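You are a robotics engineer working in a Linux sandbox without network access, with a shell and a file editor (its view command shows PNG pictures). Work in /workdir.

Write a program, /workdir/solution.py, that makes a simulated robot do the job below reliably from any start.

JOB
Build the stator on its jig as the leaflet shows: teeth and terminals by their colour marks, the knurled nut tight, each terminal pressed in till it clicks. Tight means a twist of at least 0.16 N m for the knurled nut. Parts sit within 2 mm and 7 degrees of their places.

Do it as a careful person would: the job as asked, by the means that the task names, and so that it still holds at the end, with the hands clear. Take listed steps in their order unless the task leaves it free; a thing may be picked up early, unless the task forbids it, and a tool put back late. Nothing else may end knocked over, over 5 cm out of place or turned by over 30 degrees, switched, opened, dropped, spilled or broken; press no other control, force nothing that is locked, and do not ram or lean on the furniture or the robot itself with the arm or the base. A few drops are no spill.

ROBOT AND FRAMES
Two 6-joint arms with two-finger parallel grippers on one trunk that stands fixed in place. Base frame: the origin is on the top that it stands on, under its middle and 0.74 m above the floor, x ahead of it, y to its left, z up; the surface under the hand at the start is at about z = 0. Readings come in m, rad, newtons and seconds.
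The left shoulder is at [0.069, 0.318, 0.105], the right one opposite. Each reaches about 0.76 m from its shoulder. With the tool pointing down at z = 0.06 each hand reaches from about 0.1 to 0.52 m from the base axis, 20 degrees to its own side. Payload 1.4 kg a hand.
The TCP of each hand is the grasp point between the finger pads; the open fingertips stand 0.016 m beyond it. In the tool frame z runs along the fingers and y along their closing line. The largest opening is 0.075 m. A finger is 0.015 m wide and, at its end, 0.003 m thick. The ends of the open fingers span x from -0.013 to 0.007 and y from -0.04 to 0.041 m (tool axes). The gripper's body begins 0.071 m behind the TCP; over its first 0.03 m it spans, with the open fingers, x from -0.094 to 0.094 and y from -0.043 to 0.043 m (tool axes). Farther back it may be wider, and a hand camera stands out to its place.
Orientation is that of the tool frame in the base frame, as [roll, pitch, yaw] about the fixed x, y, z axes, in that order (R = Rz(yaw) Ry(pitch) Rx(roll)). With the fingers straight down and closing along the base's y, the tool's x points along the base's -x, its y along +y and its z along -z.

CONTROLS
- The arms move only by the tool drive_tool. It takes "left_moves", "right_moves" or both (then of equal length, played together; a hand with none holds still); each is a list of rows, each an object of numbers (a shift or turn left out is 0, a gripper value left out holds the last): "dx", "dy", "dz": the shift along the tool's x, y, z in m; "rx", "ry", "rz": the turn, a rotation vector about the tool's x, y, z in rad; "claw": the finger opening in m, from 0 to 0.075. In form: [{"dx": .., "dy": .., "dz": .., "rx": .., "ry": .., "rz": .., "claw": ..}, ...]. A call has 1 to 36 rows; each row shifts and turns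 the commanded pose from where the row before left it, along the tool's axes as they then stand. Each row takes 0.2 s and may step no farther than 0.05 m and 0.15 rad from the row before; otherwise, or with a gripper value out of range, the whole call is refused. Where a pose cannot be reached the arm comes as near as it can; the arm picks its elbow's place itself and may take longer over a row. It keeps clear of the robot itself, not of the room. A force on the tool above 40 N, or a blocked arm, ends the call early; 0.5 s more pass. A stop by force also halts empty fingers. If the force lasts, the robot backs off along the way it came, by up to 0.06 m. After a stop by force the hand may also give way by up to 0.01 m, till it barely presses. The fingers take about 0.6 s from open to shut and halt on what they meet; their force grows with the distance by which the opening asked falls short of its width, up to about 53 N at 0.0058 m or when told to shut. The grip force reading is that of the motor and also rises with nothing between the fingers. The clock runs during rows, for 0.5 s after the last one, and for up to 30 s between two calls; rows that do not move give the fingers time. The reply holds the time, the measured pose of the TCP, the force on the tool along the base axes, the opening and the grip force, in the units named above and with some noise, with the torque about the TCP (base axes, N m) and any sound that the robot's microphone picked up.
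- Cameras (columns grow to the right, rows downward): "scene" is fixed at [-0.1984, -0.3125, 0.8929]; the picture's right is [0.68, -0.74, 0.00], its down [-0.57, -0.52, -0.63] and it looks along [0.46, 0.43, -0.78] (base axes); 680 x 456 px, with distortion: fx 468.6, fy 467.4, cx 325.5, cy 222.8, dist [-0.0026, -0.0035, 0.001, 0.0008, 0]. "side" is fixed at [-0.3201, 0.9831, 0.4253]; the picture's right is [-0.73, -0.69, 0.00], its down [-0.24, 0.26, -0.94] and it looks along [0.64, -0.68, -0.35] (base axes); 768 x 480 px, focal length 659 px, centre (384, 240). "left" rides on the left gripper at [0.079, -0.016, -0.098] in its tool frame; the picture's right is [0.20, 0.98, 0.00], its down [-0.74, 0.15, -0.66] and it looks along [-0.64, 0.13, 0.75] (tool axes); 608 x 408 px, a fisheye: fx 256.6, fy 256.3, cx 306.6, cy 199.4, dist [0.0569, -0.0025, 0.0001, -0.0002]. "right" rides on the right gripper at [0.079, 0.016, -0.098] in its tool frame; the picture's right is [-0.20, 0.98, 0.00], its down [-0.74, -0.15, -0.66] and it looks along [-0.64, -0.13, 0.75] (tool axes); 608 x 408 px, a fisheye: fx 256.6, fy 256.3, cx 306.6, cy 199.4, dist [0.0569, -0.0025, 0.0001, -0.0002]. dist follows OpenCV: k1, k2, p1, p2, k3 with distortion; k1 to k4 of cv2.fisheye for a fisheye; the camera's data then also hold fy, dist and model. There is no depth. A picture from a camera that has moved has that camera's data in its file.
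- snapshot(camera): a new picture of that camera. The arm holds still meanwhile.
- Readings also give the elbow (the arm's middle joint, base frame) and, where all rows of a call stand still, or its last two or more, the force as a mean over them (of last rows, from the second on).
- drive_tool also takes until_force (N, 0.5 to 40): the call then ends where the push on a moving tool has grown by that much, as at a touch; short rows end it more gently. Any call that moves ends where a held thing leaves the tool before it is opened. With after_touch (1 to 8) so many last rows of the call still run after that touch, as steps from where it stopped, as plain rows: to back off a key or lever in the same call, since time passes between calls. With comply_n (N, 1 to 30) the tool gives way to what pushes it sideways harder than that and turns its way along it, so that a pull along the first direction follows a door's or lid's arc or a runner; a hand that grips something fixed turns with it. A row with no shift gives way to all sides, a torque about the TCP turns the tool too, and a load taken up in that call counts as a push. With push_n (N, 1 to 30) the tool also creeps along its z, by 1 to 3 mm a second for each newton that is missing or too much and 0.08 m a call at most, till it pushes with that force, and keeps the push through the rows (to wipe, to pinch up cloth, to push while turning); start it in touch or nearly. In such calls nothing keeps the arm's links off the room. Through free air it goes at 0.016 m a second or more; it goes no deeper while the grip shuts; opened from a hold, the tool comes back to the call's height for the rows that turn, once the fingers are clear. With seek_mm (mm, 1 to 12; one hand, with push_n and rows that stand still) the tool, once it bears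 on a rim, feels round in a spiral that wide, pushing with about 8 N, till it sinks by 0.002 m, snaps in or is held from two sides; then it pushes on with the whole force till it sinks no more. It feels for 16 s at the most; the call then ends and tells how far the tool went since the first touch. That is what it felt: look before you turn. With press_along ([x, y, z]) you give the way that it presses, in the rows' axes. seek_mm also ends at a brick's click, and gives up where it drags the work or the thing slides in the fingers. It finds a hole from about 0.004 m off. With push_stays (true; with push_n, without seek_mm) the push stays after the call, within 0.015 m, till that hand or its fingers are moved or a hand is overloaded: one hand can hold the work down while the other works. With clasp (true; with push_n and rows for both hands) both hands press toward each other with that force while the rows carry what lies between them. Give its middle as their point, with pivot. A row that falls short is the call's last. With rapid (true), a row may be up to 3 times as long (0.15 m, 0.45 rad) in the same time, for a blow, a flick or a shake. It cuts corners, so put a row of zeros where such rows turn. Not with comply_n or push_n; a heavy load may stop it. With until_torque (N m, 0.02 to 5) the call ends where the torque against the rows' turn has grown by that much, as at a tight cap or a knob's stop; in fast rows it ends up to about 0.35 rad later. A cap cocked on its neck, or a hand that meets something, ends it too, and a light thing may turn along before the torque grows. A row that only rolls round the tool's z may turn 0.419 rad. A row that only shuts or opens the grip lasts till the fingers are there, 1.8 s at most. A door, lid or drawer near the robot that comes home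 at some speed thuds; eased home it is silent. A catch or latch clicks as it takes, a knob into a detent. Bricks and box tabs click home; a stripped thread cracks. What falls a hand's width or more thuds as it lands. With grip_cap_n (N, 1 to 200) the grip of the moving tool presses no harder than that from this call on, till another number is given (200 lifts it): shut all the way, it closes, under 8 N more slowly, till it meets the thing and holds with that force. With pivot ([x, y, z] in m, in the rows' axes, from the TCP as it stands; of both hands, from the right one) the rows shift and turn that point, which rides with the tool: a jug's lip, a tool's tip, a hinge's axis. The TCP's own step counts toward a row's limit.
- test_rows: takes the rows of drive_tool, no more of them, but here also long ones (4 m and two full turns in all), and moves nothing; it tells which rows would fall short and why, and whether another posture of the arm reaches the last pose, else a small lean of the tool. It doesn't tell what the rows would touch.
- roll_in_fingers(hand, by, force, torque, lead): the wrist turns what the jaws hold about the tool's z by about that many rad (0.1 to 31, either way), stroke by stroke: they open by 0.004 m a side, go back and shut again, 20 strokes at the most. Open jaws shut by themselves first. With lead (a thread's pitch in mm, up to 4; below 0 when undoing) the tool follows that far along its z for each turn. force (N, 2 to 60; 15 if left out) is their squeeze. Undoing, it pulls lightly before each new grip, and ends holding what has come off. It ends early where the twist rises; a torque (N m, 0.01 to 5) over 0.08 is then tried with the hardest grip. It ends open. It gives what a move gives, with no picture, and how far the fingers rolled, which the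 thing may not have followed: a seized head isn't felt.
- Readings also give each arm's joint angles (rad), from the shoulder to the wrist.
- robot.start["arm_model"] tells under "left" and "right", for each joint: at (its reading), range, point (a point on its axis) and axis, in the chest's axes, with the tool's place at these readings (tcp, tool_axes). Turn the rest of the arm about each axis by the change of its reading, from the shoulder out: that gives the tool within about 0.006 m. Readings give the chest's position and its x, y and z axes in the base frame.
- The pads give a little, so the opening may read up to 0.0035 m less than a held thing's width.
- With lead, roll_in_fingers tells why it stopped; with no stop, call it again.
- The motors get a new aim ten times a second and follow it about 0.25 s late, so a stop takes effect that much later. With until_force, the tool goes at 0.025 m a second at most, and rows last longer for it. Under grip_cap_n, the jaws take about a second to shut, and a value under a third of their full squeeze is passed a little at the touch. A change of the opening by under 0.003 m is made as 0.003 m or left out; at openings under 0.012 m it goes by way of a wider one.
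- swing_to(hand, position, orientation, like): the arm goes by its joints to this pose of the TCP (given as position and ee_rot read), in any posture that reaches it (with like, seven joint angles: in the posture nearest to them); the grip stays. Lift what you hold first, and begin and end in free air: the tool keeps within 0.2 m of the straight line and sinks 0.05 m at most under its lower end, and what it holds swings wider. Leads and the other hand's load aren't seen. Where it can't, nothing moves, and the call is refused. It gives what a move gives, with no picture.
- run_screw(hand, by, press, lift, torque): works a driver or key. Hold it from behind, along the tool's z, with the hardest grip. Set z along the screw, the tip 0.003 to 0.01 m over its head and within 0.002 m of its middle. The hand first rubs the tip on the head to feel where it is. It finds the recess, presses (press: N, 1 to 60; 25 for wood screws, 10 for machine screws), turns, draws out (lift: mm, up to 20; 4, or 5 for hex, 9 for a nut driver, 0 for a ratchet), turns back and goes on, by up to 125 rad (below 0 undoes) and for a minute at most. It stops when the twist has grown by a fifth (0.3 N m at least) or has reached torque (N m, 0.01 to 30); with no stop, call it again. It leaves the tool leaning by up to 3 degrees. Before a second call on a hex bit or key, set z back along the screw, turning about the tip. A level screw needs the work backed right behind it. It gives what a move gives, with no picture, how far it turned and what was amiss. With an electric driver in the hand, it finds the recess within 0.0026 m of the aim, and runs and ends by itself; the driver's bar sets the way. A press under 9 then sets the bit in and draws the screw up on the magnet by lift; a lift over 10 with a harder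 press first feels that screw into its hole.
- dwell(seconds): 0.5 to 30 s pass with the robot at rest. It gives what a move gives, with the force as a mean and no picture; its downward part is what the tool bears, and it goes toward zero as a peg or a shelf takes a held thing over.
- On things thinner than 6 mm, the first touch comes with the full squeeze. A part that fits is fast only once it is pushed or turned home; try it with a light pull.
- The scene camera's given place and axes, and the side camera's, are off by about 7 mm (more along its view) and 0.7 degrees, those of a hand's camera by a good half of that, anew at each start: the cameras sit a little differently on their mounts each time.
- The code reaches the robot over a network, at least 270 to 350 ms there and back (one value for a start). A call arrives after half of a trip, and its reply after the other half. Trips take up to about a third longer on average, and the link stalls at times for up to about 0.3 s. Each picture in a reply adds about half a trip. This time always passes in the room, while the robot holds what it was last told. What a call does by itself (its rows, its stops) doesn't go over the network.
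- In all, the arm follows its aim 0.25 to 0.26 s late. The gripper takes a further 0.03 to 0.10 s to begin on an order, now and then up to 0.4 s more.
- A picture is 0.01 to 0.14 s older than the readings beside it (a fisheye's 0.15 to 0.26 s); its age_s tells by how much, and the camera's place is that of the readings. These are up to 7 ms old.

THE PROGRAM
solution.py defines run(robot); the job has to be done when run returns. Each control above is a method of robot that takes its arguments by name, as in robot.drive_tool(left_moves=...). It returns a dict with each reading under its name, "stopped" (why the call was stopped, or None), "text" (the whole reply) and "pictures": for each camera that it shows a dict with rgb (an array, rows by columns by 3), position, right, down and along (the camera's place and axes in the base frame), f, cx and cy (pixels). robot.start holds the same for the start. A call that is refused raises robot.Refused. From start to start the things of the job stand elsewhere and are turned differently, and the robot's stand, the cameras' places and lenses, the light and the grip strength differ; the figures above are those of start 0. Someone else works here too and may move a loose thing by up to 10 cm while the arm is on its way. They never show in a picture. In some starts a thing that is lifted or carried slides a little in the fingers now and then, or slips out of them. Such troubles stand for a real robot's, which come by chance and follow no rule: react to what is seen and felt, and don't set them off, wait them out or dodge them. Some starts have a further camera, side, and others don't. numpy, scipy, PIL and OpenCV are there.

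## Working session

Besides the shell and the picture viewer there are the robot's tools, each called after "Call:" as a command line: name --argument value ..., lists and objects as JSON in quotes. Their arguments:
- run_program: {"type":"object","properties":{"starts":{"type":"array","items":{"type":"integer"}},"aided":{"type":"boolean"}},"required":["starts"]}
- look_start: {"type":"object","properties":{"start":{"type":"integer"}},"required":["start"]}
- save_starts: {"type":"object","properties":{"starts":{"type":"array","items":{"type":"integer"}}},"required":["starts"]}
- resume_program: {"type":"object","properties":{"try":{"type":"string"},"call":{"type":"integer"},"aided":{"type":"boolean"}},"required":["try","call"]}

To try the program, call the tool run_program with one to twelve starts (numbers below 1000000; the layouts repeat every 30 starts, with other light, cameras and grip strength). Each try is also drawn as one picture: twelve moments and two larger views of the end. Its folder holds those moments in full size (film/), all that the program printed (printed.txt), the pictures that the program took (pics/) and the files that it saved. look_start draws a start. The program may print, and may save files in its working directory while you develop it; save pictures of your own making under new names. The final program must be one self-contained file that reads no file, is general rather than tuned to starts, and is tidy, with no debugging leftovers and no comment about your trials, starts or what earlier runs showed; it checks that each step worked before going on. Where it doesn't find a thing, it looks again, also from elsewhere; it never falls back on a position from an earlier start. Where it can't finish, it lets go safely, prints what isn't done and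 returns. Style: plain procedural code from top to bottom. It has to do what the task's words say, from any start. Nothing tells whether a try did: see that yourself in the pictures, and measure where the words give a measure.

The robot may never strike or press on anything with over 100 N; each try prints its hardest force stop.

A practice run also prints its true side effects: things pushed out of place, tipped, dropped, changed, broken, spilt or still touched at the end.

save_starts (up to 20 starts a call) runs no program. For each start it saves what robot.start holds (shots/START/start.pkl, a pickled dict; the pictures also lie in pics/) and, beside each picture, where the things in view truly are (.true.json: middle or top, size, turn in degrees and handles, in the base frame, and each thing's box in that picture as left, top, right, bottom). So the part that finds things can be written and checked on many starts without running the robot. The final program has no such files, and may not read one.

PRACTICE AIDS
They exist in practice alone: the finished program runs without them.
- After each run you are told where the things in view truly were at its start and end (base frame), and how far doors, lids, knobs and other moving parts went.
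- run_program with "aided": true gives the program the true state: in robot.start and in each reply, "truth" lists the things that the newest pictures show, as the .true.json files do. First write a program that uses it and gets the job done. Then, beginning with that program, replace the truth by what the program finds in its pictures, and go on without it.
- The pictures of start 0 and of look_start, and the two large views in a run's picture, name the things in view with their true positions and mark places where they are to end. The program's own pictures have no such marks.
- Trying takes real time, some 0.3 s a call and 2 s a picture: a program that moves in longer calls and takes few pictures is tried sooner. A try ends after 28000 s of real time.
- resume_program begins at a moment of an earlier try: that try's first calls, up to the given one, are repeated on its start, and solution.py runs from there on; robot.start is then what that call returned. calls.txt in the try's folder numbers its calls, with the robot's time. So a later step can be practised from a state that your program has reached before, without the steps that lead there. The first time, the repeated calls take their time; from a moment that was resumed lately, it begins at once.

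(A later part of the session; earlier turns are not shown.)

```bash
cd /workdir && cat src/a_*.py src/b_*.py src/c_*.py
```

```text
import cv2
import numpy as np
from scipy.linalg import block_diag
from scipy.optimize import least_squares
from scipy.spatial import ConvexHull
from scipy.spatial.transform import Rotation

inv, norm = np.linalg.inv, np.linalg.norm
MM = 0.001


# ---------------------------------------------------------------- poses (4 x 4, may be stacked)

def turn(axis, angle):
    c, s = np.cos(angle), np.sin(angle)
    T = np.zeros(np.shape(angle) + (4, 4)) + np.eye(4)
    i, j = (axis + 1) % 3, (axis + 2) % 3
    T[..., i, i], T[..., i, j], T[..., j, i], T[..., j, j] = c, -s, s, c
    return T


def rx(angle):
    return turn(0, angle)


def ry(angle):
    return turn(1, angle)


def rz(angle):
    return turn(2, angle)


def shift(x=0.0, y=0.0, z=0.0):
    p = np.stack(np.broadcast_arrays(x, y, z), -1)
    T = np.zeros(p.shape[:-1] + (4, 4)) + np.eye(4)
    T[..., :3, 3] = p
    return T


def twist(v):
    """The pose for a shift and a rotation vector."""
    T = shift(*v[:3])
    T[..., :3, :3] = Rotation.from_rotvec(np.array(v[3:6]).T).as_matrix()
    return T


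def untwist(T):
    return np.concatenate([T[..., :3, 3], Rotation.from_matrix(T[..., :3, :3]).as_rotvec()], -1)


def apply(T, points):
    return points @ np.swapaxes(T[..., :3, :3], -1, -2) + (T[..., None, :3, 3] if T.ndim > 2 else T[:3, 3])


def unit(v):
    return v / (norm(v, axis=-1, keepdims=True) + 1e-12)


def grid(*axes):
    return np.stack(np.meshgrid(*axes, indexing='ij'), -1).reshape(-1, len(axes))


def compose(A, B):
    """Every pose of A times every pose of B."""
    return (A.reshape(-1, 1, 4, 4) @ B.reshape(1, -1, 4, 4)).reshape(-1, 4, 4)


def around(count):
    return np.arange(count) * 2 * np.pi / count


DOWN = ry(np.pi)


# ---------------------------------------------------------------- the arms

SIDE = {'left': 1.0, 'right': -1.0}
LOW = np.array([-2.583, -1.536, 0.035, -1.536, 0.035, -2.059])
HIGH = np.array([3.019, 2.059, 3.054, 1.536, 3.107, 2.059])
WRIST_TO_TCP = shift(0.044, 0, 0.1662)


def foot(hand):
    return shift(0.06, 0.3 * SIDE[hand])


def links(hand, q):
    """The frames of shoulder, elbow, wrist pitch, wrist centre and tool."""
    s, q = SIDE[hand], np.moveaxis(q, -1, 0)
    shoulder = foot(hand) @ rz(-s * q[0]) @ shift(0.02, 0, 0.105) @ ry(q[1])
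    elbow = shoulder @ shift(z=0.264) @ ry(q[2] - np.pi / 2)
    pitch = elbow @ shift(0.245, 0, 0.06) @ ry(q[3] - np.pi / 2)
    wrist = pitch @ shift(z=-0.074) @ rx(s * (q[4] - np.pi / 2))
    return shoulder, elbow, pitch, wrist, wrist @ rz(s * q[5]) @ DOWN @ WRIST_TO_TCP


def forward(hand, q):
    return links(hand, q)[-1]


def inverse(hand, T):
    """The joint angles for a tool pose; NaN where it is too far."""
    s = SIDE[hand]
    wrist = inv(foot(hand) @ shift(z=0.105)) @ T @ inv(WRIST_TO_TCP)
    x, y, z = np.moveaxis(wrist[..., :3, 3], -1, 0)
    heading = np.arctan2(y, x)
    M = rz(-heading) @ wrist @ DOWN
    pitch = np.arctan2(M[..., 0, 2], M[..., 2, 2])
    r, z = np.hypot(x, y) - 0.02 + 0.074 * np.sin(pitch), z + 0.074 * np.cos(pitch)
    a, b, d = 0.264, np.hypot(0.245, 0.06), np.hypot(r, z)
    with np.errstate(invalid='ignore'):
        q2 = np.arctan2(r, z) - np.arccos((a * a + d * d - b * b) / (2 * a * d))
        q3 = np.arccos((d * d - a * a - b * b) / (2 * a * b)) + np.arctan2(0.06, 0.245)
    q5 = np.pi / 2 - s * np.arcsin(np.clip(M[..., 1, 2], -1, 1))
    q6 = s * np.arctan2(M[..., 1, 0], M[..., 1, 1])
    return np.stack([-s * heading, q2, q3, pitch + np.pi - q2 - q3, q5, q6], -1)


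def slack(q):
    """How far the nearest joint is from its limit; below 0 out of reach."""
    return np.nan_to_num(np.minimum(q - LOW, HIGH - q).min(-1), nan=-1.0)


# ---------------------------------------------------------------- shapes of the things (in mm)

RED, YELLOW, BLUE, COPPER, BRASS, GREEN, STEEL, DARK, METAL, PAPER, BACKGROUND = range(11)
COLOUR_NAMES = ('red', 'yellow', 'blue')
TINT = np.array([[170, 42, 38], [195, 155, 35], [38, 78, 165], [115, 58, 28], [135, 95, 35],
                 [30, 100, 52], [90, 90, 90], [42, 42, 42], [125, 125, 125], [220, 220, 220], [140, 140, 140]], float)


def box(x0, x1, half_y, z0, z1):
    return grid([x0, x1], [-half_y, half_y], [z0, z1])


def lathe(profile, x=0.0, y=0.0, sides=40):
    """The corners of a round body from (radius, height) pairs."""
    return np.array([[x + r * np.cos(a), y + r * np.sin(a), z] for r, z in profile for a in around(sides) + np.pi / sides])


def rod(radius, z0, z1, x=0.0, y=0.0, sides=32):
    return lathe([(radius, z0), (radius, z1)], x, y, sides)


def ring(profile, sides):
    corners = lathe(profile, sides=sides).reshape(len(profile), sides, 3)
    return [np.r_[corners[:, i - 1], corners[:, i]] for i in range(sides)]


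def shape(solids, step=1.5 * MM):
    """Convex solids (corners, material) as planes, with sample points on their edges and faces."""
    planes, edges, owner, skin = [], [], [], []
    rng = np.random.default_rng(0)
    for index, (corners, material) in enumerate(solids):
        hull = ConvexHull(np.array(corners, float) * MM)
        normals = hull.equations[:, :3]
        planes.append(np.unique(hull.equations.round(6), axis=0))
        for k, simplex in enumerate(hull.simplices):
            for j, other in enumerate(hull.neighbors[k]):
                if other > k and normals[k] @ normals[other] < 0.99999:
                    a, b = hull.points[np.delete(simplex, j)]
                    count = max(1, int(norm(b - a) / step + 0.5))
                    edges += [(a + (b - a) * (i + 0.5) / count, (b - a) / count, normals[k], normals[other]) for i in range(count)]
                    owner += [index] * count
            a, b, c = hull.points[simplex]
            count = int(norm(np.cross(b - a, c - a)) / 2 / (2.5 * step) ** 2 + rng.random())
            skin += [(*(w @ hull.points[simplex]), *normals[k], material) for w in rng.dirichlet([1, 1, 1], count)]
    most = max(map(len, planes))
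    skin = np.array(skin)
    return dict(planes=np.array([np.resize(p, (most, 4)) for p in planes]), edges=np.array(edges), owner=np.array(owner),
                material=np.array([m for _, m in solids] + [BACKGROUND]), corners=[np.array(c, float) * MM for c, _ in solids],
                skin=skin[:, :3], normals=skin[:, 3:6], paint=skin[:, 6].astype(int), patch=(2.5 * step) ** 2)


def first_hit(model, eye, rays):
    """Which solid each ray meets first (-1: none), and after how many ray lengths."""
    planes = model['planes']
    slope = (rays @ planes[..., :3].reshape(-1, 3).T).reshape(len(rays), *planes.shape[:2])
    t = -(planes[..., 3] + planes[..., :3] @ eye) / np.where(np.abs(slope) < 1e-12, 1e-12, slope)
    enter, leave = np.where(slope < 0, t, 0).max(2), np.where(slope >= 0, t, np.inf).min(2)
    enter = np.where(enter < leave, enter, np.inf)
    return np.where(np.isfinite(enter.min(1)), enter.argmin(1), -1), enter.min(1)



SIGHT_LINES = unit(grid(*[np.arange(-2, 3)] * 3)[np.abs(grid(*[np.arange(-2, 3)] * 3)).max(1) == 2])


def part(solids, step=1.5 * MM, count=260):
    """A shape with a few points on its outside, and how much of each shows along every line of sight."""
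    model = shape(solids, step)
    planes, lifted = model['planes'], model['skin'] + 0.2 * MM * model['normals']
    bare = np.nonzero((np.einsum('spk,nk->nsp', planes[..., :3], lifted) + planes[..., 3]).max(2).min(1) > 0)[0]
    bare = np.random.default_rng(0).permutation(bare)
    share = np.minimum(1, count / 3 / np.bincount(model['paint'][bare]).clip(1))[model['paint'][bare]]
    chosen = np.random.default_rng(1).random(len(bare)) < share
    bare, area = bare[chosen], model['patch'] / share[chosen]
    dots, normals = model['skin'][bare], model['normals'][bare]
    shows = []
    for line in SIGHT_LINES:
        alike = [model['material'][first_hit(model, line, dots + 1.2 * MM * aside - line)[0]] == model['paint'][bare]
                 for aside in np.linalg.svd(line[None])[2][[1, 2, 1, 2]] * [[1], [1], [-1], [-1]]]
        shows.append(area * np.maximum(normals @ line, 0) * (first_hit(model, line, dots - line)[1] > 0.9995) * np.mean(alike, 0) ** 3)
    corners = np.concatenate(model['corners'])
    extremes = corners[np.unique((corners @ SIGHT_LINES.T).argmax(0))]
    return dict(model, dots=dots, paint=model['paint'][bare], shows=np.array(shows, np.float32), hull=extremes,
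                outer=np.r_[extremes, dots[::2]], middle=(corners.min(0) + corners.max(0)) / 2)


def tooth(colour):
    """A wound tooth, its foot at the origin and its back toward x."""
    back = [(np.sqrt(51.74 ** 2 - y * y) - 39, y, z) for y in np.linspace(-12.75, 12.75, 7) for z in (8.6, 48.2)]
    coil = [(x, side * (1.7 + 4 * np.cos(a)), z + up * 4 * np.sin(a))
            for x in (-4.4, 4.45) for side in (1, -1) for z, up in ((52, 1), (5.3, -1)) for a in (0, 0.5, 1, 1.57)]
    return part([(box(-8.7, -6.4, 7.3, 8.6, 48.2), STEEL), (np.r_[back, grid([6.45], [-11.6, 11.6], [8.6, 48.2])], STEEL),
                 (box(-6.4, -4.4, 7.1, 0, 60.5), colour), (box(4.45, 6.45, 7.2, 0, 60.5), colour),
                 (box(0.75, 4.45, 7.2, 58.7, 60.5), colour), (coil, COPPER)])


def sleeve():
    handles = [np.r_[box(58 * s, 84 * s, 7, 8, 28), box(58 * s, 84 * s, 5, 6, 30), box(58 * s, 86 * s, 5, 8, 28)] for s in (1, -1)]
    return part([(c, METAL) for c in ring([(52.7, 0), (59, 0), (59, 29), (58, 30), (52.7, 30)], 36)] + [(c, DARK) for c in handles], 3 * MM)


def mandrel():
    model = part([(lathe([(26.3, 0), (29.3, 3), (29.3, 50.5), (28.3, 51.5)]), STEEL),
                  (lathe([(11.4, 51.5), (11.4, 63.5), (10.4, 64.5)], sides=24), METAL), (rod(3.5, 64.5, 82, sides=12), METAL)], 2 * MM)
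    return dict(model, middle=np.array([0, 0, 0.026]))


SOCKETS = {colour: rz(np.radians(angle)) @ shift(0.035) for colour, angle in ((RED, 180), (YELLOW, -60), (BLUE, 60))}


def board():
    sockets = [(rod(6.75, 2, 11.5, *T[:2, 3] / MM, 20), colour) for colour, T in SOCKETS.items()]
    return part([(rod(46.7, 0, 2, sides=48), GREEN), (rod(18.1, 2, 15.3), DARK)] + sockets)


def nut():
    return part([(lathe([(13.4, 4.5), (14.6, 5.7), (14.6, 19.2), (13.4, 20.4)], sides=32), BRASS), (rod(11.2, 0, 4.5), STEEL)])


def terminal(colour):
    """A terminal, the tip of its long pin at the origin."""
    return part([(lathe([(5.85, 8), (5.85, 29), (4.85, 30)], sides=20), colour),
                 (lathe([(1.6, 0), (2.4, 0.8), (2.4, 8)], sides=12), BRASS), (rod(2.1, 30, 34.6, sides=12), BRASS)], 0.8 * MM)
# ---------------------------------------------------------------- pictures

LENS = {}
ERROR = {hand: np.zeros(17) for hand in SIDE}    # joint offsets, camera mount, shift and lean of the arm's foot
WHITE = {hand: np.ones(3, np.float32) for hand in SIDE}


def project(X):
    r = np.hypot(X[..., 0], X[..., 1]) + 1e-12
    angle = np.arctan2(r, X[..., 2])
    k, a2 = LENS['dist'], angle * angle
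    scale = angle * (1 + a2 * (k[0] + a2 * (k[1] + a2 * (k[2] + a2 * k[3])))) / r
    return np.stack([LENS['f'] * X[..., 0] * scale + LENS['cx'], LENS['fy'] * X[..., 1] * scale + LENS['cy']], -1)


def unproject(uv):
    x, y = (uv[..., 0] - LENS['cx']) / LENS['f'], (uv[..., 1] - LENS['cy']) / LENS['fy']
    k, bent = LENS['dist'], np.hypot(x, y) + 1e-12
    angle = bent
    for _ in range(8):
        a2 = angle * angle
        angle = bent / (1 + a2 * (k[0] + a2 * (k[1] + a2 * (k[2] + a2 * k[3]))))
    return np.stack([x / bent * np.sin(angle), y / bent * np.sin(angle), np.cos(angle)], -1)


def mount(hand, error=None):
    """The hand camera in the tool frame."""
    s = SIDE[hand]
    T = shift(0.0787, -0.0162 * s, -0.0979)
    axes = np.array([[0.2027 * s, 0.9792, 0], [-0.739, 0.153 * s, -0.656], [-0.6425, 0.133 * s, 0.7545]])
    T[:3, :3] = Rotation.from_matrix(axes.T).as_matrix()
    return T @ twist((ERROR[hand] if error is None else error)[6:12])


def foot_error(hand, error):
    return foot(hand) @ twist([*error[12:17], 0]) @ inv(foot(hand))


def tool_pose(hand, q, error=None):
    """Where the tool truly is at these joint readings."""
    error = ERROR[hand] if error is None else error
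    return foot_error(hand, error) @ forward(hand, q + error[:6])


def joints_for(hand, T):
    """The joint readings at which the tool truly has this pose."""
    return inverse(hand, inv(foot_error(hand, ERROR[hand])) @ T) - ERROR[hand][:6]


def pixels(view, points):
    return project(apply(inv(view['camera']), points))


def sample(image, uv, how=cv2.INTER_LINEAR):
    flat = np.resize(uv.reshape(-1, 2).astype(np.float32), (uv.size // 2048 + 1, 1024, 2))
    values = cv2.remap(image, flat, None, how, borderMode=cv2.BORDER_CONSTANT)
    return values.reshape(-1, *image.shape[2:])[:uv.size // 2].reshape(uv.shape[:-1] + image.shape[2:])


# ---------------------------------------------------------------- fitting a shape to the edges in pictures

def edge_channels():
    """For each pair of materials, the colour direction in which their border shows; zero where only brightness tells."""
    chroma = TINT - TINT.mean(1, keepdims=True)
    W = chroma[:, None] - chroma[None]
    off_copper = unit(np.cross([1, 1, 1], TINT[COPPER]))
    for a in (RED, YELLOW):
        for b in (COPPER, BRASS):
            W[a, b] = off_copper * np.sign(off_copper @ W[a, b])
            W[b, a] = -W[a, b]
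    W[YELLOW, BRASS], W[BRASS, YELLOW] = TINT[YELLOW] - TINT[BRASS], TINT[BRASS] - TINT[YELLOW]
    W[DARK, METAL], W[DARK, BACKGROUND], W[METAL, DARK] = -1, -1, 1
    return unit(W)


CHANNEL = edge_channels()
PIXEL_STEP = 0.25


def outline(model, eye):
    """The visible borders of a shape: points, outward directions, lengths and the materials on both sides."""
    points, along, left, right = model['edges'].transpose(1, 0, 2)
    rays = points - eye
    rim = ((rays * left).sum(1) < 0) != ((rays * right).sum(1) < 0)
    points, along, rays = points[rim], along[rim], rays[rim]
    out = np.cross(along, unit(rays))
    length = norm(out, axis=1)
    out = unit(out) * np.sign((out * (left + right)[rim]).sum(1))[:, None]
    nudge = out * norm(rays, axis=1)[:, None]
    inside, outside = first_hit(model, eye, rays - 0.0002 * nudge)[0], first_hit(model, eye, rays + 0.0016 * nudge)[0]
    inner, outer = model['material'][inside], model['material'][outside]
    keep = (inside == model['owner'][rim]) & (inner != outer)
    return points[keep], out[keep], length[keep], inner[keep], outer[keep]


def edge_profiles(model, pose, view, spread, pivot, others, slip=0.0):
    """Edge strength across each visible border, and how the border moves with a change of pose about the pivot."""
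    to_camera = inv(view['camera']) @ pose
    points, out, length, inner, outer = outline(model, inv(to_camera)[:3, 3])
    X = apply(to_camera, points)
    uv = project(X)
    seen = sample(view['open'], uv) > 0.99
    for other, place in others:
        T = inv(place) @ view['camera']
        seen[seen] = first_hit(other, T[:3, 3], (X[seen] + 0.5 * MM * out[seen] @ to_camera[:3, :3].T) @ T[:3, :3].T)[1] > 0.995
    if seen.sum() < 8:
        return None
    X, uv, out, length = X[seen], uv[seen], out[seen] @ to_camera[:3, :3].T, length[seen]
    across = unit(project(X + 1e-4 * out) - uv)
    pull = np.stack([((project(X + 1e-5 * e) - uv) * across).sum(1) / 1e-5 for e in np.eye(3)], 1)
    frame = inv(view['camera']) @ pivot
    pull, arm = pull @ frame[:3, :3], (X - frame[:3, 3]) @ frame[:3, :3]
    J = np.c_[pull, np.cross(arm, pull)]
    reach = np.ceil(np.clip(2.5 * norm(J * spread, axis=1).max(), 3, 40))
    offsets = np.arange(-reach - 1, reach + 1.01, PIXEL_STEP)
    colour = sample(view['image'], (uv + slip)[:, None] + offsets[:, None] * across[:, None], cv2.INTER_CUBIC)
    change, channel = colour[:, :-8] - colour[:, 8:], CHANNEL[inner[seen], outer[seen]]
    strength = np.where(channel.any(1)[:, None], np.maximum(np.einsum('nsk,nk->ns', change, channel), 0), np.abs(change.mean(2)))
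    weight = np.minimum(length * LENS['f'] / norm(X, axis=1), 4.0)
    return dict(J=J, strength=strength, offsets=offsets[4:-4], weight=weight, uv=uv, across=across)


def edge_score(p, moves, blur, most):
    """The edge strength under the borders, for each of several moves of them (in pixels, across each border)."""
    every = slice(None, None, 1 + len(p['J']) // most)
    soft = cv2.GaussianBlur(np.tanh(p['strength'][every] / 25).astype(np.float32), (25, 1), blur / PIXEL_STEP)
    index = np.clip((moves[0] @ moves[1][every].T - p['offsets'][0]) / PIXEL_STEP + 0.5, 0, soft.shape[1] - 1)
    return soft[np.arange(len(soft)), index.astype(int)] @ p['weight'][every] * every.step


def coarse_step(profiles, spread, room):
    """The change of pose that lays the borders on the strongest edges, by a narrowing random search."""
    rng = np.random.default_rng(0)
    best, size = np.zeros((1, 6)), 1.2
    for blur in (1.5, 1.0, 0.6, 0.4):
        tries = np.r_[best, best[rng.integers(len(best), size=500)] + size * rng.standard_normal((500, 6))]
        score = -0.004 * ((tries + room) ** 2).sum(1) * sum(p['weight'].sum() for p in profiles)
        score += sum(edge_score(p, (tries * spread, p['J']), blur, 500 // len(profiles)) for p in profiles)
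        best, size = tries[np.argsort(-score)[:12]], size * 0.4
    return best[0] * spread


def best_slip(p):
    """The small shift in the picture that makes up for that camera's own error."""
    tries = grid(*[np.arange(-2.5, 2.6, 0.5)] * 2)
    return tries[(edge_score(p, (tries, p['across']), 0.6, 200) - 0.004 * p['weight'].sum() * (tries ** 2).sum(1)).argmax()]


def nearest_edges(p, width):
    """For each border point, the offset of the best edge near it and the trust in that edge."""
    strength, rows = p['strength'], np.arange(len(p['J']))
    peak = (strength[:, 1:-1] >= strength[:, :-2]) & (strength[:, 1:-1] > strength[:, 2:])
    i = (strength[:, 1:-1] * peak * np.exp(-0.5 * (p['offsets'][1:-1] / width) ** 2)).argmax(1) + 1
    a, b, c = strength[rows, i - 1], strength[rows, i], strength[rows, i + 1]
    offset = p['offsets'][i] + PIXEL_STEP * np.clip(0.5 * (a - c) / np.minimum(a - 2 * b + c, -1e-6), -1, 1)
    return offset, np.clip((b * peak[rows, i - 1] - 4) / 16, 0, 1) / (1 + (offset / (0.6 * width)) ** 2)


def fit(model, pose, views, spread, pivot=None, others=(), search=2):
    """Fit a pose to the pictures. spread: how unsure it is along and about the pivot's axes.
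    Gives the pose and the share of its borders that lie on an edge."""
    pivot = shift(*apply(pose, model['skin']).mean(0)) if pivot is None else pivot
    spread, total, slips = np.array(spread, float) + 1e-7, np.zeros(6), np.zeros((len(views), 2))
    stiffness = 1e9 if len(views) == 1 else 2.0
    for stage in ['search'] * search + ['slip'] * (len(views) > 1) + [1.2, 0.8]:
        place = pivot @ twist(total) @ inv(pivot) @ pose
        unsure = spread * (0.4 if total.any() else 1.0) * (stage == 'search')
        profiles = [edge_profiles(model, place, v, unsure, pivot @ shift(*total[:3]), others, slip) for v, slip in zip(views, slips)]
        profiles, seen = [p for p in profiles if p], [i for i, p in enumerate(profiles) if p]
        if not profiles:
            return pose, 0.0
        if stage == 'search':
            total = total + coarse_step(profiles, unsure, total / spread)
        elif stage == 'slip':
            slips[seen] = [best_slip(p) for p in profiles]
        else:
            found = [nearest_edges(p, stage) for p in profiles]
            firm, now = np.r_[1 / spread ** 2, np.full(2 * len(seen), stiffness)], np.r_[total, slips[seen].ravel()]
            A = np.c_[np.concatenate([p['J'] for p in profiles]), block_diag(*[p['across'] for p in profiles])]
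            offset, trust, weight = np.concatenate([(*f, p['weight']) for f, p in zip(found, profiles)], axis=1)
            step = np.zeros(len(now))
            for _ in range(3):
                w = trust * weight / (1 + ((offset - A @ step) / stage) ** 2)
                step = np.linalg.solve(A.T @ (A * w[:, None]) + np.diag(firm), A.T @ (w * offset) - firm * now)
            total, slips[seen] = (now + step)[:6], (now + step)[6:].reshape(-1, 2)
    return pivot @ twist(total) @ inv(pivot) @ pose, trust @ weight / weight.sum()
```

```bash
cd /workdir && cat src/d_*.py src/e_*.py
```

```text
# ---------------------------------------------------------------- the jig, and the arms' errors measured on it

JIG_TOP = 0.024
POCKET_ANGLES = np.radians(15 + 30 * np.arange(12))
MARK_COLOURS = np.array([YELLOW, BLUE, BLUE, RED, RED, YELLOW] * 2)
MARKS = 0.065 * np.c_[np.cos(POCKET_ANGLES), np.sin(POCKET_ANGLES), np.zeros(12)] + [0, 0, JIG_TOP + 0.4 * MM]
TIP = [(6.7, 0, 15.7), (6.7, 2.8, 15.7), (-4.1, 0, 15.7), (-4.1, 2.8, 15.7), (-31.4, 0, -14), (-31.4, 2.8, -14), (7, 0, -14), (7, 7.8, -14)]
ROOT = [(8, 0, -14), (8, 8, -14), (-32, 0, -14), (-32, 4, -14), (8, 0, -62), (8, 24, -48), (8, 24, -62), (-75, 0, -55), (-75, 20, -55)]


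def fingers(opening, parts=(TIP, ROOT)):
    return [(np.array(part) * [1, s, 1] + [0, s * opening / MM / 2, 0], DARK) for part in parts for s in (1, -1)]


def open_pixels(hand, opening):
    """1 where the camera looks past its own gripper."""
    mask = np.zeros((408, 608), np.uint8)
    cv2.circle(mask, (round(LENS['cx']), round(LENS['cy'])), 296, 1, -1)
    mask[:2], mask[:, :2], mask[:, -2:], mask[292:] = 0, 0, 0, 0
    for corners, _ in fingers(opening):
        points = np.concatenate([corners + (np.roll(corners, k, 0) - corners) * share for k in range(1, 5) for share in (0, 0.5)])
        cv2.fillConvexPoly(mask, cv2.convexHull(project(apply(inv(mount(hand)), points * MM)).round().astype(np.int32)), 0)
    return cv2.erode(mask, np.ones((5, 5), np.uint8)).astype(np.float32)


def in_plain_view(hand, opening, tools, points):
    """For each pose of the tool, which of the points its camera sees, well away from the fingers and the picture's edge."""
    return sample(cv2.erode(open_pixels(hand, opening), np.ones((25, 25))), project(apply(inv(tools @ mount(hand)), points))) > 0.99


def develop(view):
    """Bring a picture up to date with the calibration: true camera pose, colour balance, mask."""
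    view['tool'] = tool_pose(view['hand'], view['joints'])
    view['camera'] = view['tool'] @ mount(view['hand'])
    view['image'] = view['rgb'].astype(np.float32) * WHITE[view['hand']]
    view['open'] = open_pixels(view['hand'], view['opening'])
    view['free'] = view['open']
    view.pop('likeness', None)
    return view


def make_view(hand, picture, joints, opening):
    LENS.update({key: float(picture[key]) for key in ('f', 'fy', 'cx', 'cy')}, dist=[float(k) for k in picture['dist']])
    return develop(dict(hand=hand, rgb=picture['rgb'], joints=joints, opening=opening))


def on_plane(view, uv, z):
    eye, rays = view['camera'][:3, 3], unproject(uv) @ view['camera'][:3, :3].T
    return eye + rays * ((z - eye[2]) / np.minimum(rays[..., 2], -1e-3))[..., None]


def colour_spots(image):
    """Small round spots of red, yellow or blue: colour, column, row."""
    r, g, b = np.moveaxis(image, -1, 0) / (image.max(-1) + 15)
    spots = []
    for colour, level in enumerate((r - np.maximum(g, b) - abs(g - b), np.minimum(r, g) - b - abs(r - g) / 2, (b - r) / 2)):
        _, labels, stats, _ = cv2.connectedComponentsWithStats((level > 0.14).astype(np.uint8))
        for label, (x, y, w, h, area) in enumerate(stats):
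            if 6 < area < 700 and area > 0.5 * w * h and 1 < x < 606 - w and 1 < y < 406 - h:
                rows, columns = np.mgrid[y - 2:y + h + 2, x - 2:x + w + 2]
                patch = level[rows, columns]
                weight = np.clip(1.6 * patch / np.percentile(patch[labels[rows, columns] == label], 80) - 0.3, 0, 1)
                spots.append((colour, np.average(columns, weights=weight), np.average(rows, weights=weight)))
    return np.array(spots).reshape(-1, 3)


def find_marks(view):
    """The jig's ring of colour marks in a picture: the jig's pose to the camera, which marks show, and where."""
    spots = colour_spots(view['image'])
    points = on_plane(view, spots[:, 1:], JIG_TOP)
    pairs = (spots[:, :1] == MARK_COLOURS) & (norm(points - view['camera'][:3, 3], axis=1) < 0.7)[:, None]
    if pairs.sum() < 8:
        return None
    guesses = []
    for heading in np.radians([0, -15, 15, -30, 30]):
        middles = (points[:, None] - apply(rz(heading), MARKS))[pairs]
        votes = np.exp(-((middles[:, None] - middles) ** 2).sum(-1) / 0.009 ** 2).sum(1)
        guesses += [(v - abs(heading), shift(*m) @ rz(heading)) for v, m in zip(votes, middles)]
    for _, guess in sorted(guesses, key=lambda g: -g[0])[:12:3]:
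        jig = inv(view['camera']) @ guess
        scale = LENS['f'] / norm(jig[:3, 3])
        for tolerance in (0.013 * scale, 0.007 * scale, 2.0, 0.7):
            gaps = norm(project(apply(jig, MARKS))[:, None] - spots[:, 1:], axis=2) + 1e3 * (MARK_COLOURS[:, None] != spots[:, 0])
            shown, uv = gaps.min(1) < tolerance, spots[gaps.argmin(1), 1:]
            if shown.sum() < (5 if tolerance > 2 else 8):
                break
            step = least_squares(lambda x: np.r_[(project(apply(jig @ twist(x), MARKS)) - uv)[shown].ravel(), x[3:] * tolerance],
                                 np.zeros(6), loss='soft_l1', f_scale=0.1 * tolerance)
            jig = jig @ twist(step.x)
        else:
            if (view['camera'] @ jig)[2, 2] > 0.98 and np.std(step.fun) < 0.16:
                return dict(jig=jig, shown=shown, uv=uv)
    return None


def measure_fingertips(hand, views):
    """Where the tool frame lies to the camera, from the outline of the open fingers."""
    camera = mount(hand, np.zeros(17))
    rows, columns = np.mgrid[:408, :608]
    tips = (unproject(np.dstack([columns, rows])) @ camera[:3, :3].T @ [0.090, 0, 0.072] > 0).astype(np.float32)
    backlit = np.sort([v['image'] for v in views], axis=0)[-2]
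    view = dict(camera=camera, image=backlit, open=tips)
    pose, support = fit(shape(fingers(views[0]['opening'], [TIP])), np.eye(4), [view], [0.003, 0.003, 0.006, 0.005, 0.005, 0.008], camera)
    return inv(camera) @ pose, support


def calibrate(views, tools):
    """Find both arms' errors and the jig's pose from the pictures of its marks."""
    seen = {hand: [v for v in views if v['hand'] == hand and v.get('marks')] for hand in SIDE}
    firmness = np.r_[[10, 15, 20, 6, 8, 8], [60] * 3, [50] * 3, [60] * 3, [30, 20]]
    pads = np.array([[0, 0.0375, 0.01], [0, -0.0375, 0.01]])

    def misfit(x):
        jig, parts = shift(x[0], x[1]) @ rz(x[2]), []
        for hand, error in zip(SIDE, x[3:].reshape(2, -1)):
            parts += [error * firmness, 3000 * (apply(inv(mount(hand, error)), pads) - apply(tools[hand], pads))]
            if seen[hand]:
                cameras = tool_pose(hand, np.array([v['joints'] for v in seen[hand]]), error) @ mount(hand, error)
                gaps = project(apply(inv(cameras) @ jig, MARKS)) - [v['marks']['uv'] for v in seen[hand]]
                parts.append(gaps[np.array([v['marks']['shown'] for v in seen[hand]])])
        return np.concatenate([p.ravel() for p in parts])

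    guesses = np.array([v['camera'] @ v['marks']['jig'] for hand in SIDE for v in seen[hand]])
    first = np.r_[np.median(guesses[:, :2, 3], axis=0), np.median(np.arctan2(guesses[:, 1, 0], guesses[:, 0, 0])), np.zeros(34)]
    result = least_squares(misfit, first, loss='soft_l1', max_nfev=25)
    ERROR.update(zip(SIDE, result.x[3:].reshape(2, -1)))
    return shift(*result.x[:2]) @ rz(result.x[2]), float(np.sqrt(np.mean(result.fun ** 2)))


def balance_colours(views, jig):
    """Scale each camera's colours so that the table comes out a neutral grey."""
    table = apply(jig, grid(np.linspace(-0.15, 0.18, 20), np.linspace(-0.5, 0.5, 50), [0.0]))
    for hand in SIDE:
        shades = []
        for view in views:
            if view['hand'] == hand:
                uv = pixels(view, table)
                shades.append(sample(view['rgb'], uv)[sample(view['open'], uv) > 0.99])
        WHITE[hand] = (140 / np.median(np.concatenate(shades), axis=0)).astype(np.float32)


# ---------------------------------------------------------------- finding the things

def lying(roll, height, pitch=0.0, anchor=0.03):
    """A long part on its side, turned by roll about its length, with the point at anchor along it over the origin."""
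    return shift(z=height) @ ry(np.pi / 2 - pitch) @ rz(roll) @ shift(z=-anchor)


UPRIGHT = np.eye(4)[None]
TOOTH_SIDES = [(0.0, 0.0127), (np.pi, 0.0087), (1.84, 0.0094), (-1.84, 0.0094)]
FALLEN_TOOTH = np.array([lying(roll, height + abs(np.sin(pitch)) * (anchor if pitch > 0 else 0.06 - anchor), pitch, anchor)
                         for roll, height in TOOTH_SIDES for pitch in (0, 0.3, -0.3) for anchor in (0.005, 0.055)])
FALLEN_TERMINAL = lying(0, 0.006, anchor=0.019)
FALLEN = dict(nut=lying(0, 0.0146, anchor=0.012), mandrel=lying(0, 0.0293, anchor=0.026))
RESTS = dict(nut=np.r_[UPRIGHT, [shift(z=0.0204) @ rx(np.pi)], rz(around(12)) @ FALLEN['nut']], mandrel=rz(around(12)) @ FALLEN['mandrel'])
HOLSTERED_TERMINAL = shift(z=-0.008)    # standing in a hole of the holder

# how each kind may rest, its turns to try, what gives it away (a spot of its paint or round rims: height, radius), and the least proof
FLAT_SIGNS = [
    dict(kind='tray', rests=UPRIGHT, turns=around(36)[:18], spot=(0.012, 0.06), paint=DARK, unsure=0.008, guesses=4, proof=(0.5, 0.2), sure=1.0),
    dict(kind='holder', rests=UPRIGHT, turns=around(36)[:18], spot=(0.015, 0.035), paint=PAPER, unsure=0.012, guesses=3, proof=(0.5, 0.2), sure=0.85)]
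PART_SIGNS = [
    dict(kind='board', rests=UPRIGHT, turns=around(36), spot=(0.002, 0.065), paint=GREEN, unsure=0.006, proof=(0.5, 0.1)),
    dict(kind='sleeve', rests=UPRIGHT, turns=around(72)[:36], rims=[(0.03, 0.0527), (0.03, 0.059), (0, 0.059)], proof=(0.5, 0.1)),
    dict(kind='tooth', rests=UPRIGHT, turns=around(24), spot=(0.057, 0.007), guesses=5, proof=(0.55, 0.18)),
    dict(kind='nut', rests=RESTS['nut'], turns=np.zeros(1), spot=(0.018, 0.012), paint=BRASS, guesses=4, proof=(0.6, 0.2)),
    dict(kind='tooth', rests=FALLEN_TOOTH, turns=around(36), spot=(0.012, 0.007), guesses=8, proof=(0.55, 0.22)),
    dict(kind='terminal', rests=HOLSTERED_TERMINAL[None], turns=np.zeros(1), spot=(0.026, 0.007), on=0.015, proof=(0.6, 0.22), sure=0.85),
    dict(kind='terminal', rests=FALLEN_TERMINAL[None], turns=around(24), spot=(0.006, 0.007), proof=(0.6, 0.22), sure=0.85),
    dict(kind='tooth', rests=FALLEN_TOOTH, turns=around(36), spot=(0.03, 0.007), guesses=8, proof=(0.55, 0.22)),
    dict(kind='terminal', rests=FALLEN_TERMINAL[None], turns=around(24), spot=(0.023, 0.007), proof=(0.6, 0.22), sure=0.85),
    dict(kind='mandrel', rests=UPRIGHT, turns=np.zeros(1), rims=[(0.051, 0.029), (0, 0.029)], unsure=0.004, proof=(0.2, 0.27), sure=0.5)]
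FALL_SIGNS = [    # of things that have fallen from the fingers or off the work
    dict(kind='mandrel', rests=RESTS['mandrel'], turns=np.zeros(1), spot=(0.035, 0.03), paint=STEEL, unsure=0.006, proof=(0.2, 0.27), sure=1.0),
    dict(kind='nut', rests=RESTS['nut'], turns=np.zeros(1), spot=(0.095, 0.012), paint=BRASS, on=0.0787, guesses=4, proof=(0.45, 0.27))]
TELLING = np.array([3, 3, 3, 1.5, 1.5, 1, 0.5, 1, 0.1, 1], np.float32)
FLAT = ('tray', 'holder')
CELL = 0.002
SURE = 0.62
TABLE = (0.34, 0.59)    # how far the table is searched, ahead of and beside the jig


def likeness(view):
    """For each material, how much each pixel looks like it (0 to 255)."""
    if 'likeness' not in view:
        image = cv2.GaussianBlur(view['image'], (0, 0), 0.7)
        chroma, level = (image @ np.array([1, np.exp(2j * np.pi / 3), np.exp(-2j * np.pi / 3)], np.complex64)), image.max(2)
        vivid = np.clip((np.abs(chroma) / (level + 20) - 0.1) / 0.18, 0, 1)
        layers = [vivid * np.exp(-(np.angle(chroma * np.exp(-1j * np.radians(hue), dtype=np.complex64)) / np.radians(width)) ** 4)
                  for hue, width in ((0, 13), (47, 12), (220, 35), (20, 17), (36, 11), (140, 40))]
        layers += [(1 - vivid) * np.clip((level - edge) / span, 0, 1) for edge, span in ((135, -45), (100, -30), (60, 30), (170, 25))]
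        view['likeness'] = (255 * np.array(layers)).astype(np.uint8)
    return view['likeness']


def agreement(model, poses, views, mask='open'):
    """For each pose, how well the colours in the pictures match the model's, and how many pixels of it show."""
    matched, shown = np.zeros((2, len(poses)))
    for view in views:
        T = (inv(view['camera']) @ poses).astype(np.float32)
        toward = -np.einsum('nji,nj->ni', T[:, :3, :3], apply(T, model['middle'][None])[:, 0])
        column, row = np.moveaxis(np.clip(project(apply(T, model['dots'].astype(np.float32))) + 0.5, 0, (607, 407)).astype(int), -1, 0)
        weight = model['shows'][(toward @ SIGHT_LINES.T).argmax(1)] * TELLING[model['paint']] * view[mask][row, column]
        weight *= LENS['f'] ** 2 / (toward ** 2).sum(1, keepdims=True)
        matched += (weight * likeness(view)[model['paint'], row, column]).sum(1) / 255
        shown += weight.sum(1)
    return matched / (shown + 20), shown


def from_above(views, cells, z, layer):
    """The mean over the pictures of some layer, laid on a level plane; near pictures count most."""
    total, weights = 0, 2.0
    for view in views:
        points = np.dstack([cells, np.full(cells.shape[:2], z)]).astype(np.float32)
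        if (z, cells.shape) not in view['planes']:
            view['planes'][z, cells.shape] = project(apply(inv(view['camera']).astype(np.float32), points)).astype(np.float32)
        uv = view['planes'][z, cells.shape]
        distance = ((points - view['camera'][:3, 3].astype(np.float32)) ** 2).sum(2)
        weight = cv2.erode(cv2.remap(view['free'], uv, None, cv2.INTER_NEAREST), None) * (distance < 0.3) / distance
        total, weights = total + weight * layer(view, uv), weights + weight
    return total / weights


def slopes(view, uv):
    """Edges as complex numbers that turn twice as fast as they do, so that light-to-dark counts like dark-to-light."""
    grey = cv2.remap(view['image'][..., 1].copy(), uv, None, cv2.INTER_LINEAR)
    slope = cv2.Sobel(grey, -1, 0, 1) + 1j * cv2.Sobel(grey, -1, 1, 0)
    return slope ** 2 / (np.abs(slope) ** 2 + 30 ** 2)


def hints(sign, colour, views, cells):
    """Places where a thing of this kind may be, the likeliest first."""
    if 'rims' in sign:
        offsets = np.tensordot([1, 1j], np.mgrid[-32:33, -32:33], 1) * CELL
        cue = 0
        for z, radius in sign['rims']:
            rim = np.exp(-((np.abs(offsets) - radius) / (1.3 * CELL)) ** 2)
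            rim, edges = rim * np.exp(2j * np.angle(offsets)) / rim.sum(), from_above(views, cells, z, slopes)
            cue = cue + cv2.filter2D(edges.real, -1, rim.real) + cv2.filter2D(edges.imag, -1, rim.imag)
    else:
        (z, radius), cells = sign['spot'], cells[::2, ::2]
        paint = sign.get('paint', colour)
        cue = from_above(views, cells, z, lambda view, uv: cv2.remap(likeness(view)[paint], uv, None, cv2.INTER_LINEAR) / np.float32(255))
        cue, wide = cv2.GaussianBlur(cue, (0, 0), radius / CELL / 4), int(2.2 * radius / CELL + 3)
        cue = cue - cv2.dilate(cv2.erode(cue, np.ones((wide, wide))), np.ones((wide + 8, wide + 8)))
    peaks = (cue >= cv2.dilate(cue, np.ones((5, 5)))) & (cue > 0.04)
    return cells[peaks][np.argsort(-cue[peaks])]


def best_views(views, point, count, mask='open'):
    """The nearest pictures that show a point."""
    patch = point + grid([-0.012, 0.012], [-0.012, 0.012], [0.0])
    showing = [v for v in views if sample(v[mask], pixels(v, patch)).sum() > 2.5 and norm(v['camera'][:3, 3] - point) < 0.6]
    return sorted(showing, key=lambda v: norm(v['camera'][:3, 3] - point))[:count]


def middle(thing):
    return apply(thing['pose'], thing['model']['middle'])


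def gain(model, poses, views):
    """How many pixels each pose explains, less those that speak against it. For a large thing the share alone counts."""
    share, shown = agreement(model, poses, views, 'free')
    small = norm(model['hull'] - model['middle'], axis=1).max() < 0.04
    return (share - 0.3) * (shown if small else shown > 0)


def polish(model, pose, views, spread):
    """Improve a pose's gain by a narrowing random search."""
    rng, pivot = np.random.default_rng(0), shift(*apply(pose, model['middle']))
    best = np.zeros((1, 6))
    for size in (1.0, 0.7, 0.35):
        tries = np.r_[best, best[rng.integers(len(best), size=100)] + size * rng.standard_normal((100, 6)) * spread]
        poses = pivot @ twist(tries.T) @ inv(pivot) @ pose
        gains = gain(model, poses, views)
        best = tries[np.argsort(-gains)[:5]]
    return poses[gains.argmax()]


def neighbours(thing, reach=0.14):
    return [(t['model'], t['pose']) for t in THINGS if t is not thing and t['pose'] is not None and norm(middle(t) - middle(thing)) < reach]


def is_upright(pose):
    return pose[2, 2] > 0.95


def heights(thing):
    return apply(thing['pose'], thing['model']['hull'])[:, 2]


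def rests_at(model, rests, point, base):
    """These resting poses on a surface at height base, each with the thing's middle over the point."""
    return shift(*(point - apply(rests, model['middle'][None])[:, 0])[:, :2].T, base) @ rests


def rivals(thing, views, thorough):
    """Other poses in which a thing looks much the same: turned round, end for end, or on another of its sides."""
    model, pose, kind = thing['model'], thing['pose'], thing['kind']
    about = pose @ shift(*model['middle'] * [1, 1, 1.1 if kind == 'terminal' else 1])
    if is_upright(pose) and kind != 'nut':
        turned = about @ rz(around(36)) @ inv(about) @ pose
        shares = agreement(model, turned, views)[0]
        scores = shares * (shares > shares[0] - 0.05) * np.r_[9, np.ones(35)]
        return unlike(turned, scores, 2 if kind in ('tooth', 'board') else 1, model)[1:]
    if thing['sure']:
        return []
    if kind == 'mandrel' or kind == 'nut' and thorough:
        return [rest for rest in rests_at(model, RESTS[kind], middle(thing), heights(thing).min()) if rest[:3, 2] @ pose[:3, 2] < 0.9]
    if kind == 'terminal' or not thorough:
        return [about @ rx(np.pi) @ inv(about) @ pose]
    centre, heading, pitch = apply(pose, np.array([0, 0, 0.03])), np.arctan2(pose[1, 2], pose[0, 2]), np.arcsin(pose[2, 2])
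    places = [(way, shift(*centre[:2]) @ rz(heading + (way < 0) * np.pi)) for way in (1, -1)]
    flat = [place @ lying(roll, ground(centre[:2]) + height) for _, place in places for roll, height in TOOTH_SIDES]
    return flat + [place @ lying(roll, centre[2], way * pitch) for way, place in places for roll, _ in TOOTH_SIDES if abs(pitch) > 0.08]


def settle(thing, views, unsure=0.003, thorough=False):
    """Fit a resting thing, and its rivals, to the pictures. Gives the share of its borders and of its colours that match."""
    model, others = thing['model'], neighbours(thing)
    lean = 0.004 if is_upright(thing['pose']) else 0.06 if thing['kind'] == 'tooth' else 0.01
    spread = [unsure, unsure, 0.7 * unsure if thorough or lean > 0.05 else 0.0008, lean, lean, 0.1]
    fits = [fit(model, thing['pose'], views, spread, others=others)]
    fits += [fit(model, pose, views, spread, others=others) for pose in rivals(dict(thing, pose=fits[0][0]), views, thorough)]
    shares = agreement(model, np.array([pose for pose, _ in fits]), views, 'free')[0]
    if thorough and len(fits) > 1: dbg('rivals', np.round([f[1] for f in fits], 2), shares.round(2))
    (thing['pose'], support), share = max(zip(fits, shares), key=lambda f: f[0][1] + 0.4 * f[1])
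    return support, share


def blot(views, model, pose):
    """Mark the pixels that a known thing covers."""
    for view in views:
        if np.linalg.solve(view['camera'], pose[:, 3])[2] > 0:
            for corners in model['corners']:
                hull = cv2.convexHull(pixels(view, apply(pose, corners)).round().astype(np.int32))
                cv2.fillConvexPoly(view['free'], hull, 0)
                cv2.polylines(view['free'], [hull], True, 0, 2)


def find_things(views, centre, half):
    """Search a patch of the table, in these pictures, for every thing whose place isn't known."""
    axes = [np.arange(c - h, c + h, CELL) for c, h in zip(centre, half)]
    cells = grid(*axes).reshape(len(axes[0]), -1, 2)
    fallen = [sign for sign in FALL_SIGNS if any(t['handled'] for t in missing(sign['kind'], None))]
    for signs in (FLAT_SIGNS, PART_SIGNS, fallen):
        for view in views:
            view.update(free=view['open'].copy(), planes={})
        blot(views, MARK_SPOTS, JIG['pose'])
        for thing in THINGS:
            if thing['pose'] is not None and thing['kind'] not in FLAT and not (signs is fallen and thing['fitted']):
                blot(views, thing['model'], thing['pose'])
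        doubtful = []
        for sign in signs:
            for colour in (None, RED, YELLOW, BLUE):
                if missing(sign['kind'], colour):
                    doubtful += follow_hints(sign, colour, hints(sign, colour, views, cells), views)
        for finding in sorted(doubtful, key=lambda finding: -finding['merit']):
            accept(finding, views)


def unlike(poses, scores, count, model):
    """The best few poses that differ clearly from one another."""
    chosen, corners = [], apply(poses, model['hull'] - model['middle'])
    while len(chosen) < count and scores.max(initial=0) > 0:
        chosen.append(poses[scores.argmax()])
        scores = scores * (norm(corners - corners[scores.argmax()], axis=2).mean(1) > 0.009)
    return chosen


def has_room(thing):
    points = apply(thing['pose'], thing['model']['outer'])
    others = [other for other in [JIG] + surroundings()[len(FIXTURES):] if (thing['kind'], other.get('kind')) != ('terminal', 'holder')]
    return min(gap_to(others, points[None])[0], gap_to(FIXTURES, points[None])[0] + 0.01, points[:, 2].min()) > -0.004


def guesses_at(sign, model, place, views):
    """The few poses at a hinted place that suit the pictures' colours best. A bare metal thing is known by its rims alone."""
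    lean = 0.1 if sign['rests'] is FALLEN_TOOTH else 0.0
    spread = np.array([sign.get('unsure', 0.003)] * 2 + [lean / 50, lean, lean, 0.15])
    base = 0.0 if sign['kind'] in FLAT else sign.get('on') or ground(place[:2])
    turns = compose(rz(sign['turns']), sign['rests'])
    poses = shift(*place[:2], base) @ turns
    if 'rims' in sign and len(poses) == 1:
        return poses
    if not lean:
        first = polish(model, poses[gain(model, poses, views[:4]).argmax()], views[:4], spread)
        poses = np.r_[poses, rests_at(model, turns, apply(first, model['middle']), base)]
    guesses = np.array([polish(model, pose, views[:4], spread)
                        for pose in unlike(poses, gain(model, poses, views[:4]), sign.get('guesses', 1), model)]).reshape(-1, 4, 4)
    gains = gain(model, guesses, views) * (agreement(model, guesses, views, 'free')[0] > 0.9 * sign['proof'][0])
    return unlike(guesses, gains * (gains > 0.55 * gains.max(initial=0)), 4, model)


def best_pose_at(sign, thing, place, views):
    """The thing in its likeliest pose at a hinted place, with that pose's merit: 0 if the pictures don't bear it out."""
    near, best = best_views(views, place, 5, 'free'), dict(thing, merit=0.0)
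    for pose in guesses_at(sign, thing['model'], place, near) if near else []:
        guess = dict(thing, pose=pose)
        support, share = settle(guess, near, sign.get('unsure', 0.003))
        TRACE.append((thing['name'], middle(guess), share, support, has_room(guess), len(near), np.degrees(np.arctan2(*guess['pose'][[1, 0], 0]))))
        if share > sign['proof'][0] and support > sign['proof'][1] and has_room(guess) and support + 0.4 * share > best['merit']:
            best = dict(guess, merit=support + 0.4 * share)
    return best


def ground(xy):
    """The height of the table, or of the flat thing on it, at a point."""
    flats = [JIG] + [t for t in THINGS if t['kind'] in FLAT and t['pose'] is not None]
    return max(0.0, *(1 - first_hit(t['model'], apply(inv(t['pose']), np.r_[xy, 1.0]), -t['pose'][2:3, :3])[1][0] for t in flats))


def missing(kind, colour):
    return [t for t in THINGS if t['pose'] is None and (t['kind'], t['colour']) == (kind, colour)]


def accept(finding, views):
    """Give a missing thing the pose that was found, if there is still room for it."""
    for thing in missing(finding['kind'], finding['colour'])[:1]:
        if finding['merit'] and has_room(finding):
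            thing['pose'], thing['merit'] = finding['pose'], finding['merit']
            blot(views if thing['kind'] not in FLAT else [], thing['model'], thing['pose'])


def follow_hints(sign, colour, places, views):
    """Look for the missing things of one kind at these places. Sure findings are accepted at once, doubtful ones given back."""
    height, doubtful = (sign.get('rims') or [sign.get('spot')])[0][0], []
    places = [np.r_[xy, max(height, ground(xy) + 0.005)] for xy in places[:40]]
    for place in [p for p in places if gap_to(FIXTURES, p[None, None])[0] > 0][:3 * len(missing(sign['kind'], colour)) + 5]:
        for thing in missing(sign['kind'], colour)[:1]:
            doubtful.append(best_pose_at(sign, thing, place, views))
            if doubtful[-1]['merit'] > sign.get('sure', SURE):
                accept(doubtful.pop(), views)
    return doubtful


def find_leaflet(views, jig):
    """The leaflet stands behind the jig and leans back: its pose, from its white lower edge."""
    xs, ys = np.arange(0.38, 0.66, 0.003), jig[1, 3] + np.arange(-0.4, 0.4, 0.003)
    cells = grid(xs, ys).reshape(len(xs), -1, 2)
    for view in views:
        view.update(free=view['open'], planes={})
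    white = from_above(views, cells, 0.004, lambda view, uv: cv2.remap(likeness(view)[PAPER], uv, None, cv2.INTER_LINEAR) / 255)
    tries = grid(np.arange(0.42, 0.6, 0.003), jig[1, 3] + np.arange(-0.15, 0.15, 0.006), np.radians(np.arange(-16, 17, 2)))
    poses = shift(tries[:, 0], tries[:, 1]) @ rz(tries[:, 2])
    sheet = grid([0.004, 0.01], np.linspace(-0.205, 0.205, 30), [0.0])
    beside = np.r_[sheet * [-1, 1, 1], np.tile(grid([0.004, 0.01], [-0.225, -0.218, 0.218, 0.225], [0.0]), (2, 1))]
    inside, outside = (sample(white, ((apply(poses, p)[..., :2] - cells[0, 0]) / 0.003)[..., ::-1]).sum(1) for p in (sheet, beside))
    return poses[(inside - outside).argmax()] if (inside - outside).max() > 15 else None


def list_things():
    def add(kind, colour, model, count=1):
        name = kind if colour is None else f'{COLOUR_NAMES[colour]} {kind}'
        THINGS.extend(dict(name=name, kind=kind, colour=colour, model=model, pose=None, near=None, merit=0.0,
                           sure=False, handled=False, fitted=False, tight=False, trued=False, turned=0.0) for _ in range(count))

    for colour in (RED, YELLOW, BLUE):
        add('tooth', colour, tooth(colour), 4)
        add('terminal', colour, terminal(colour))
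    for kind, model in (('sleeve', sleeve()), ('mandrel', mandrel()), ('board', board()), ('nut', nut())):
        add(kind, None, model)
    add('tray', None, part([(box(-54.5, 54.5, 68.6, 0, 12), DARK)], 3 * MM), 2)
    add('holder', None, part([(box(-20, 20, 55, 0, 15), PAPER)], 2 * MM))


SPOTS = [(rod(4.5, 24, 24.4, x / MM, y / MM, 16), colour) for (x, y, _), colour in zip(MARKS, MARK_COLOURS)]
MARK_SPOTS = shape(SPOTS)
JIG = dict(model=shape([(box(-84, 84, 84, 0, 10), STEEL), (rod(72, 10, 24, sides=48), METAL)], 3 * MM), pose=None)
LEAFLET = dict(model=shape([([(x, y, z) for x, z in ((0, 0), (95, 305), (200, 0)) for y in (-216, 216)], PAPER)], 10 * MM), pose=None)
TRACE = []
```

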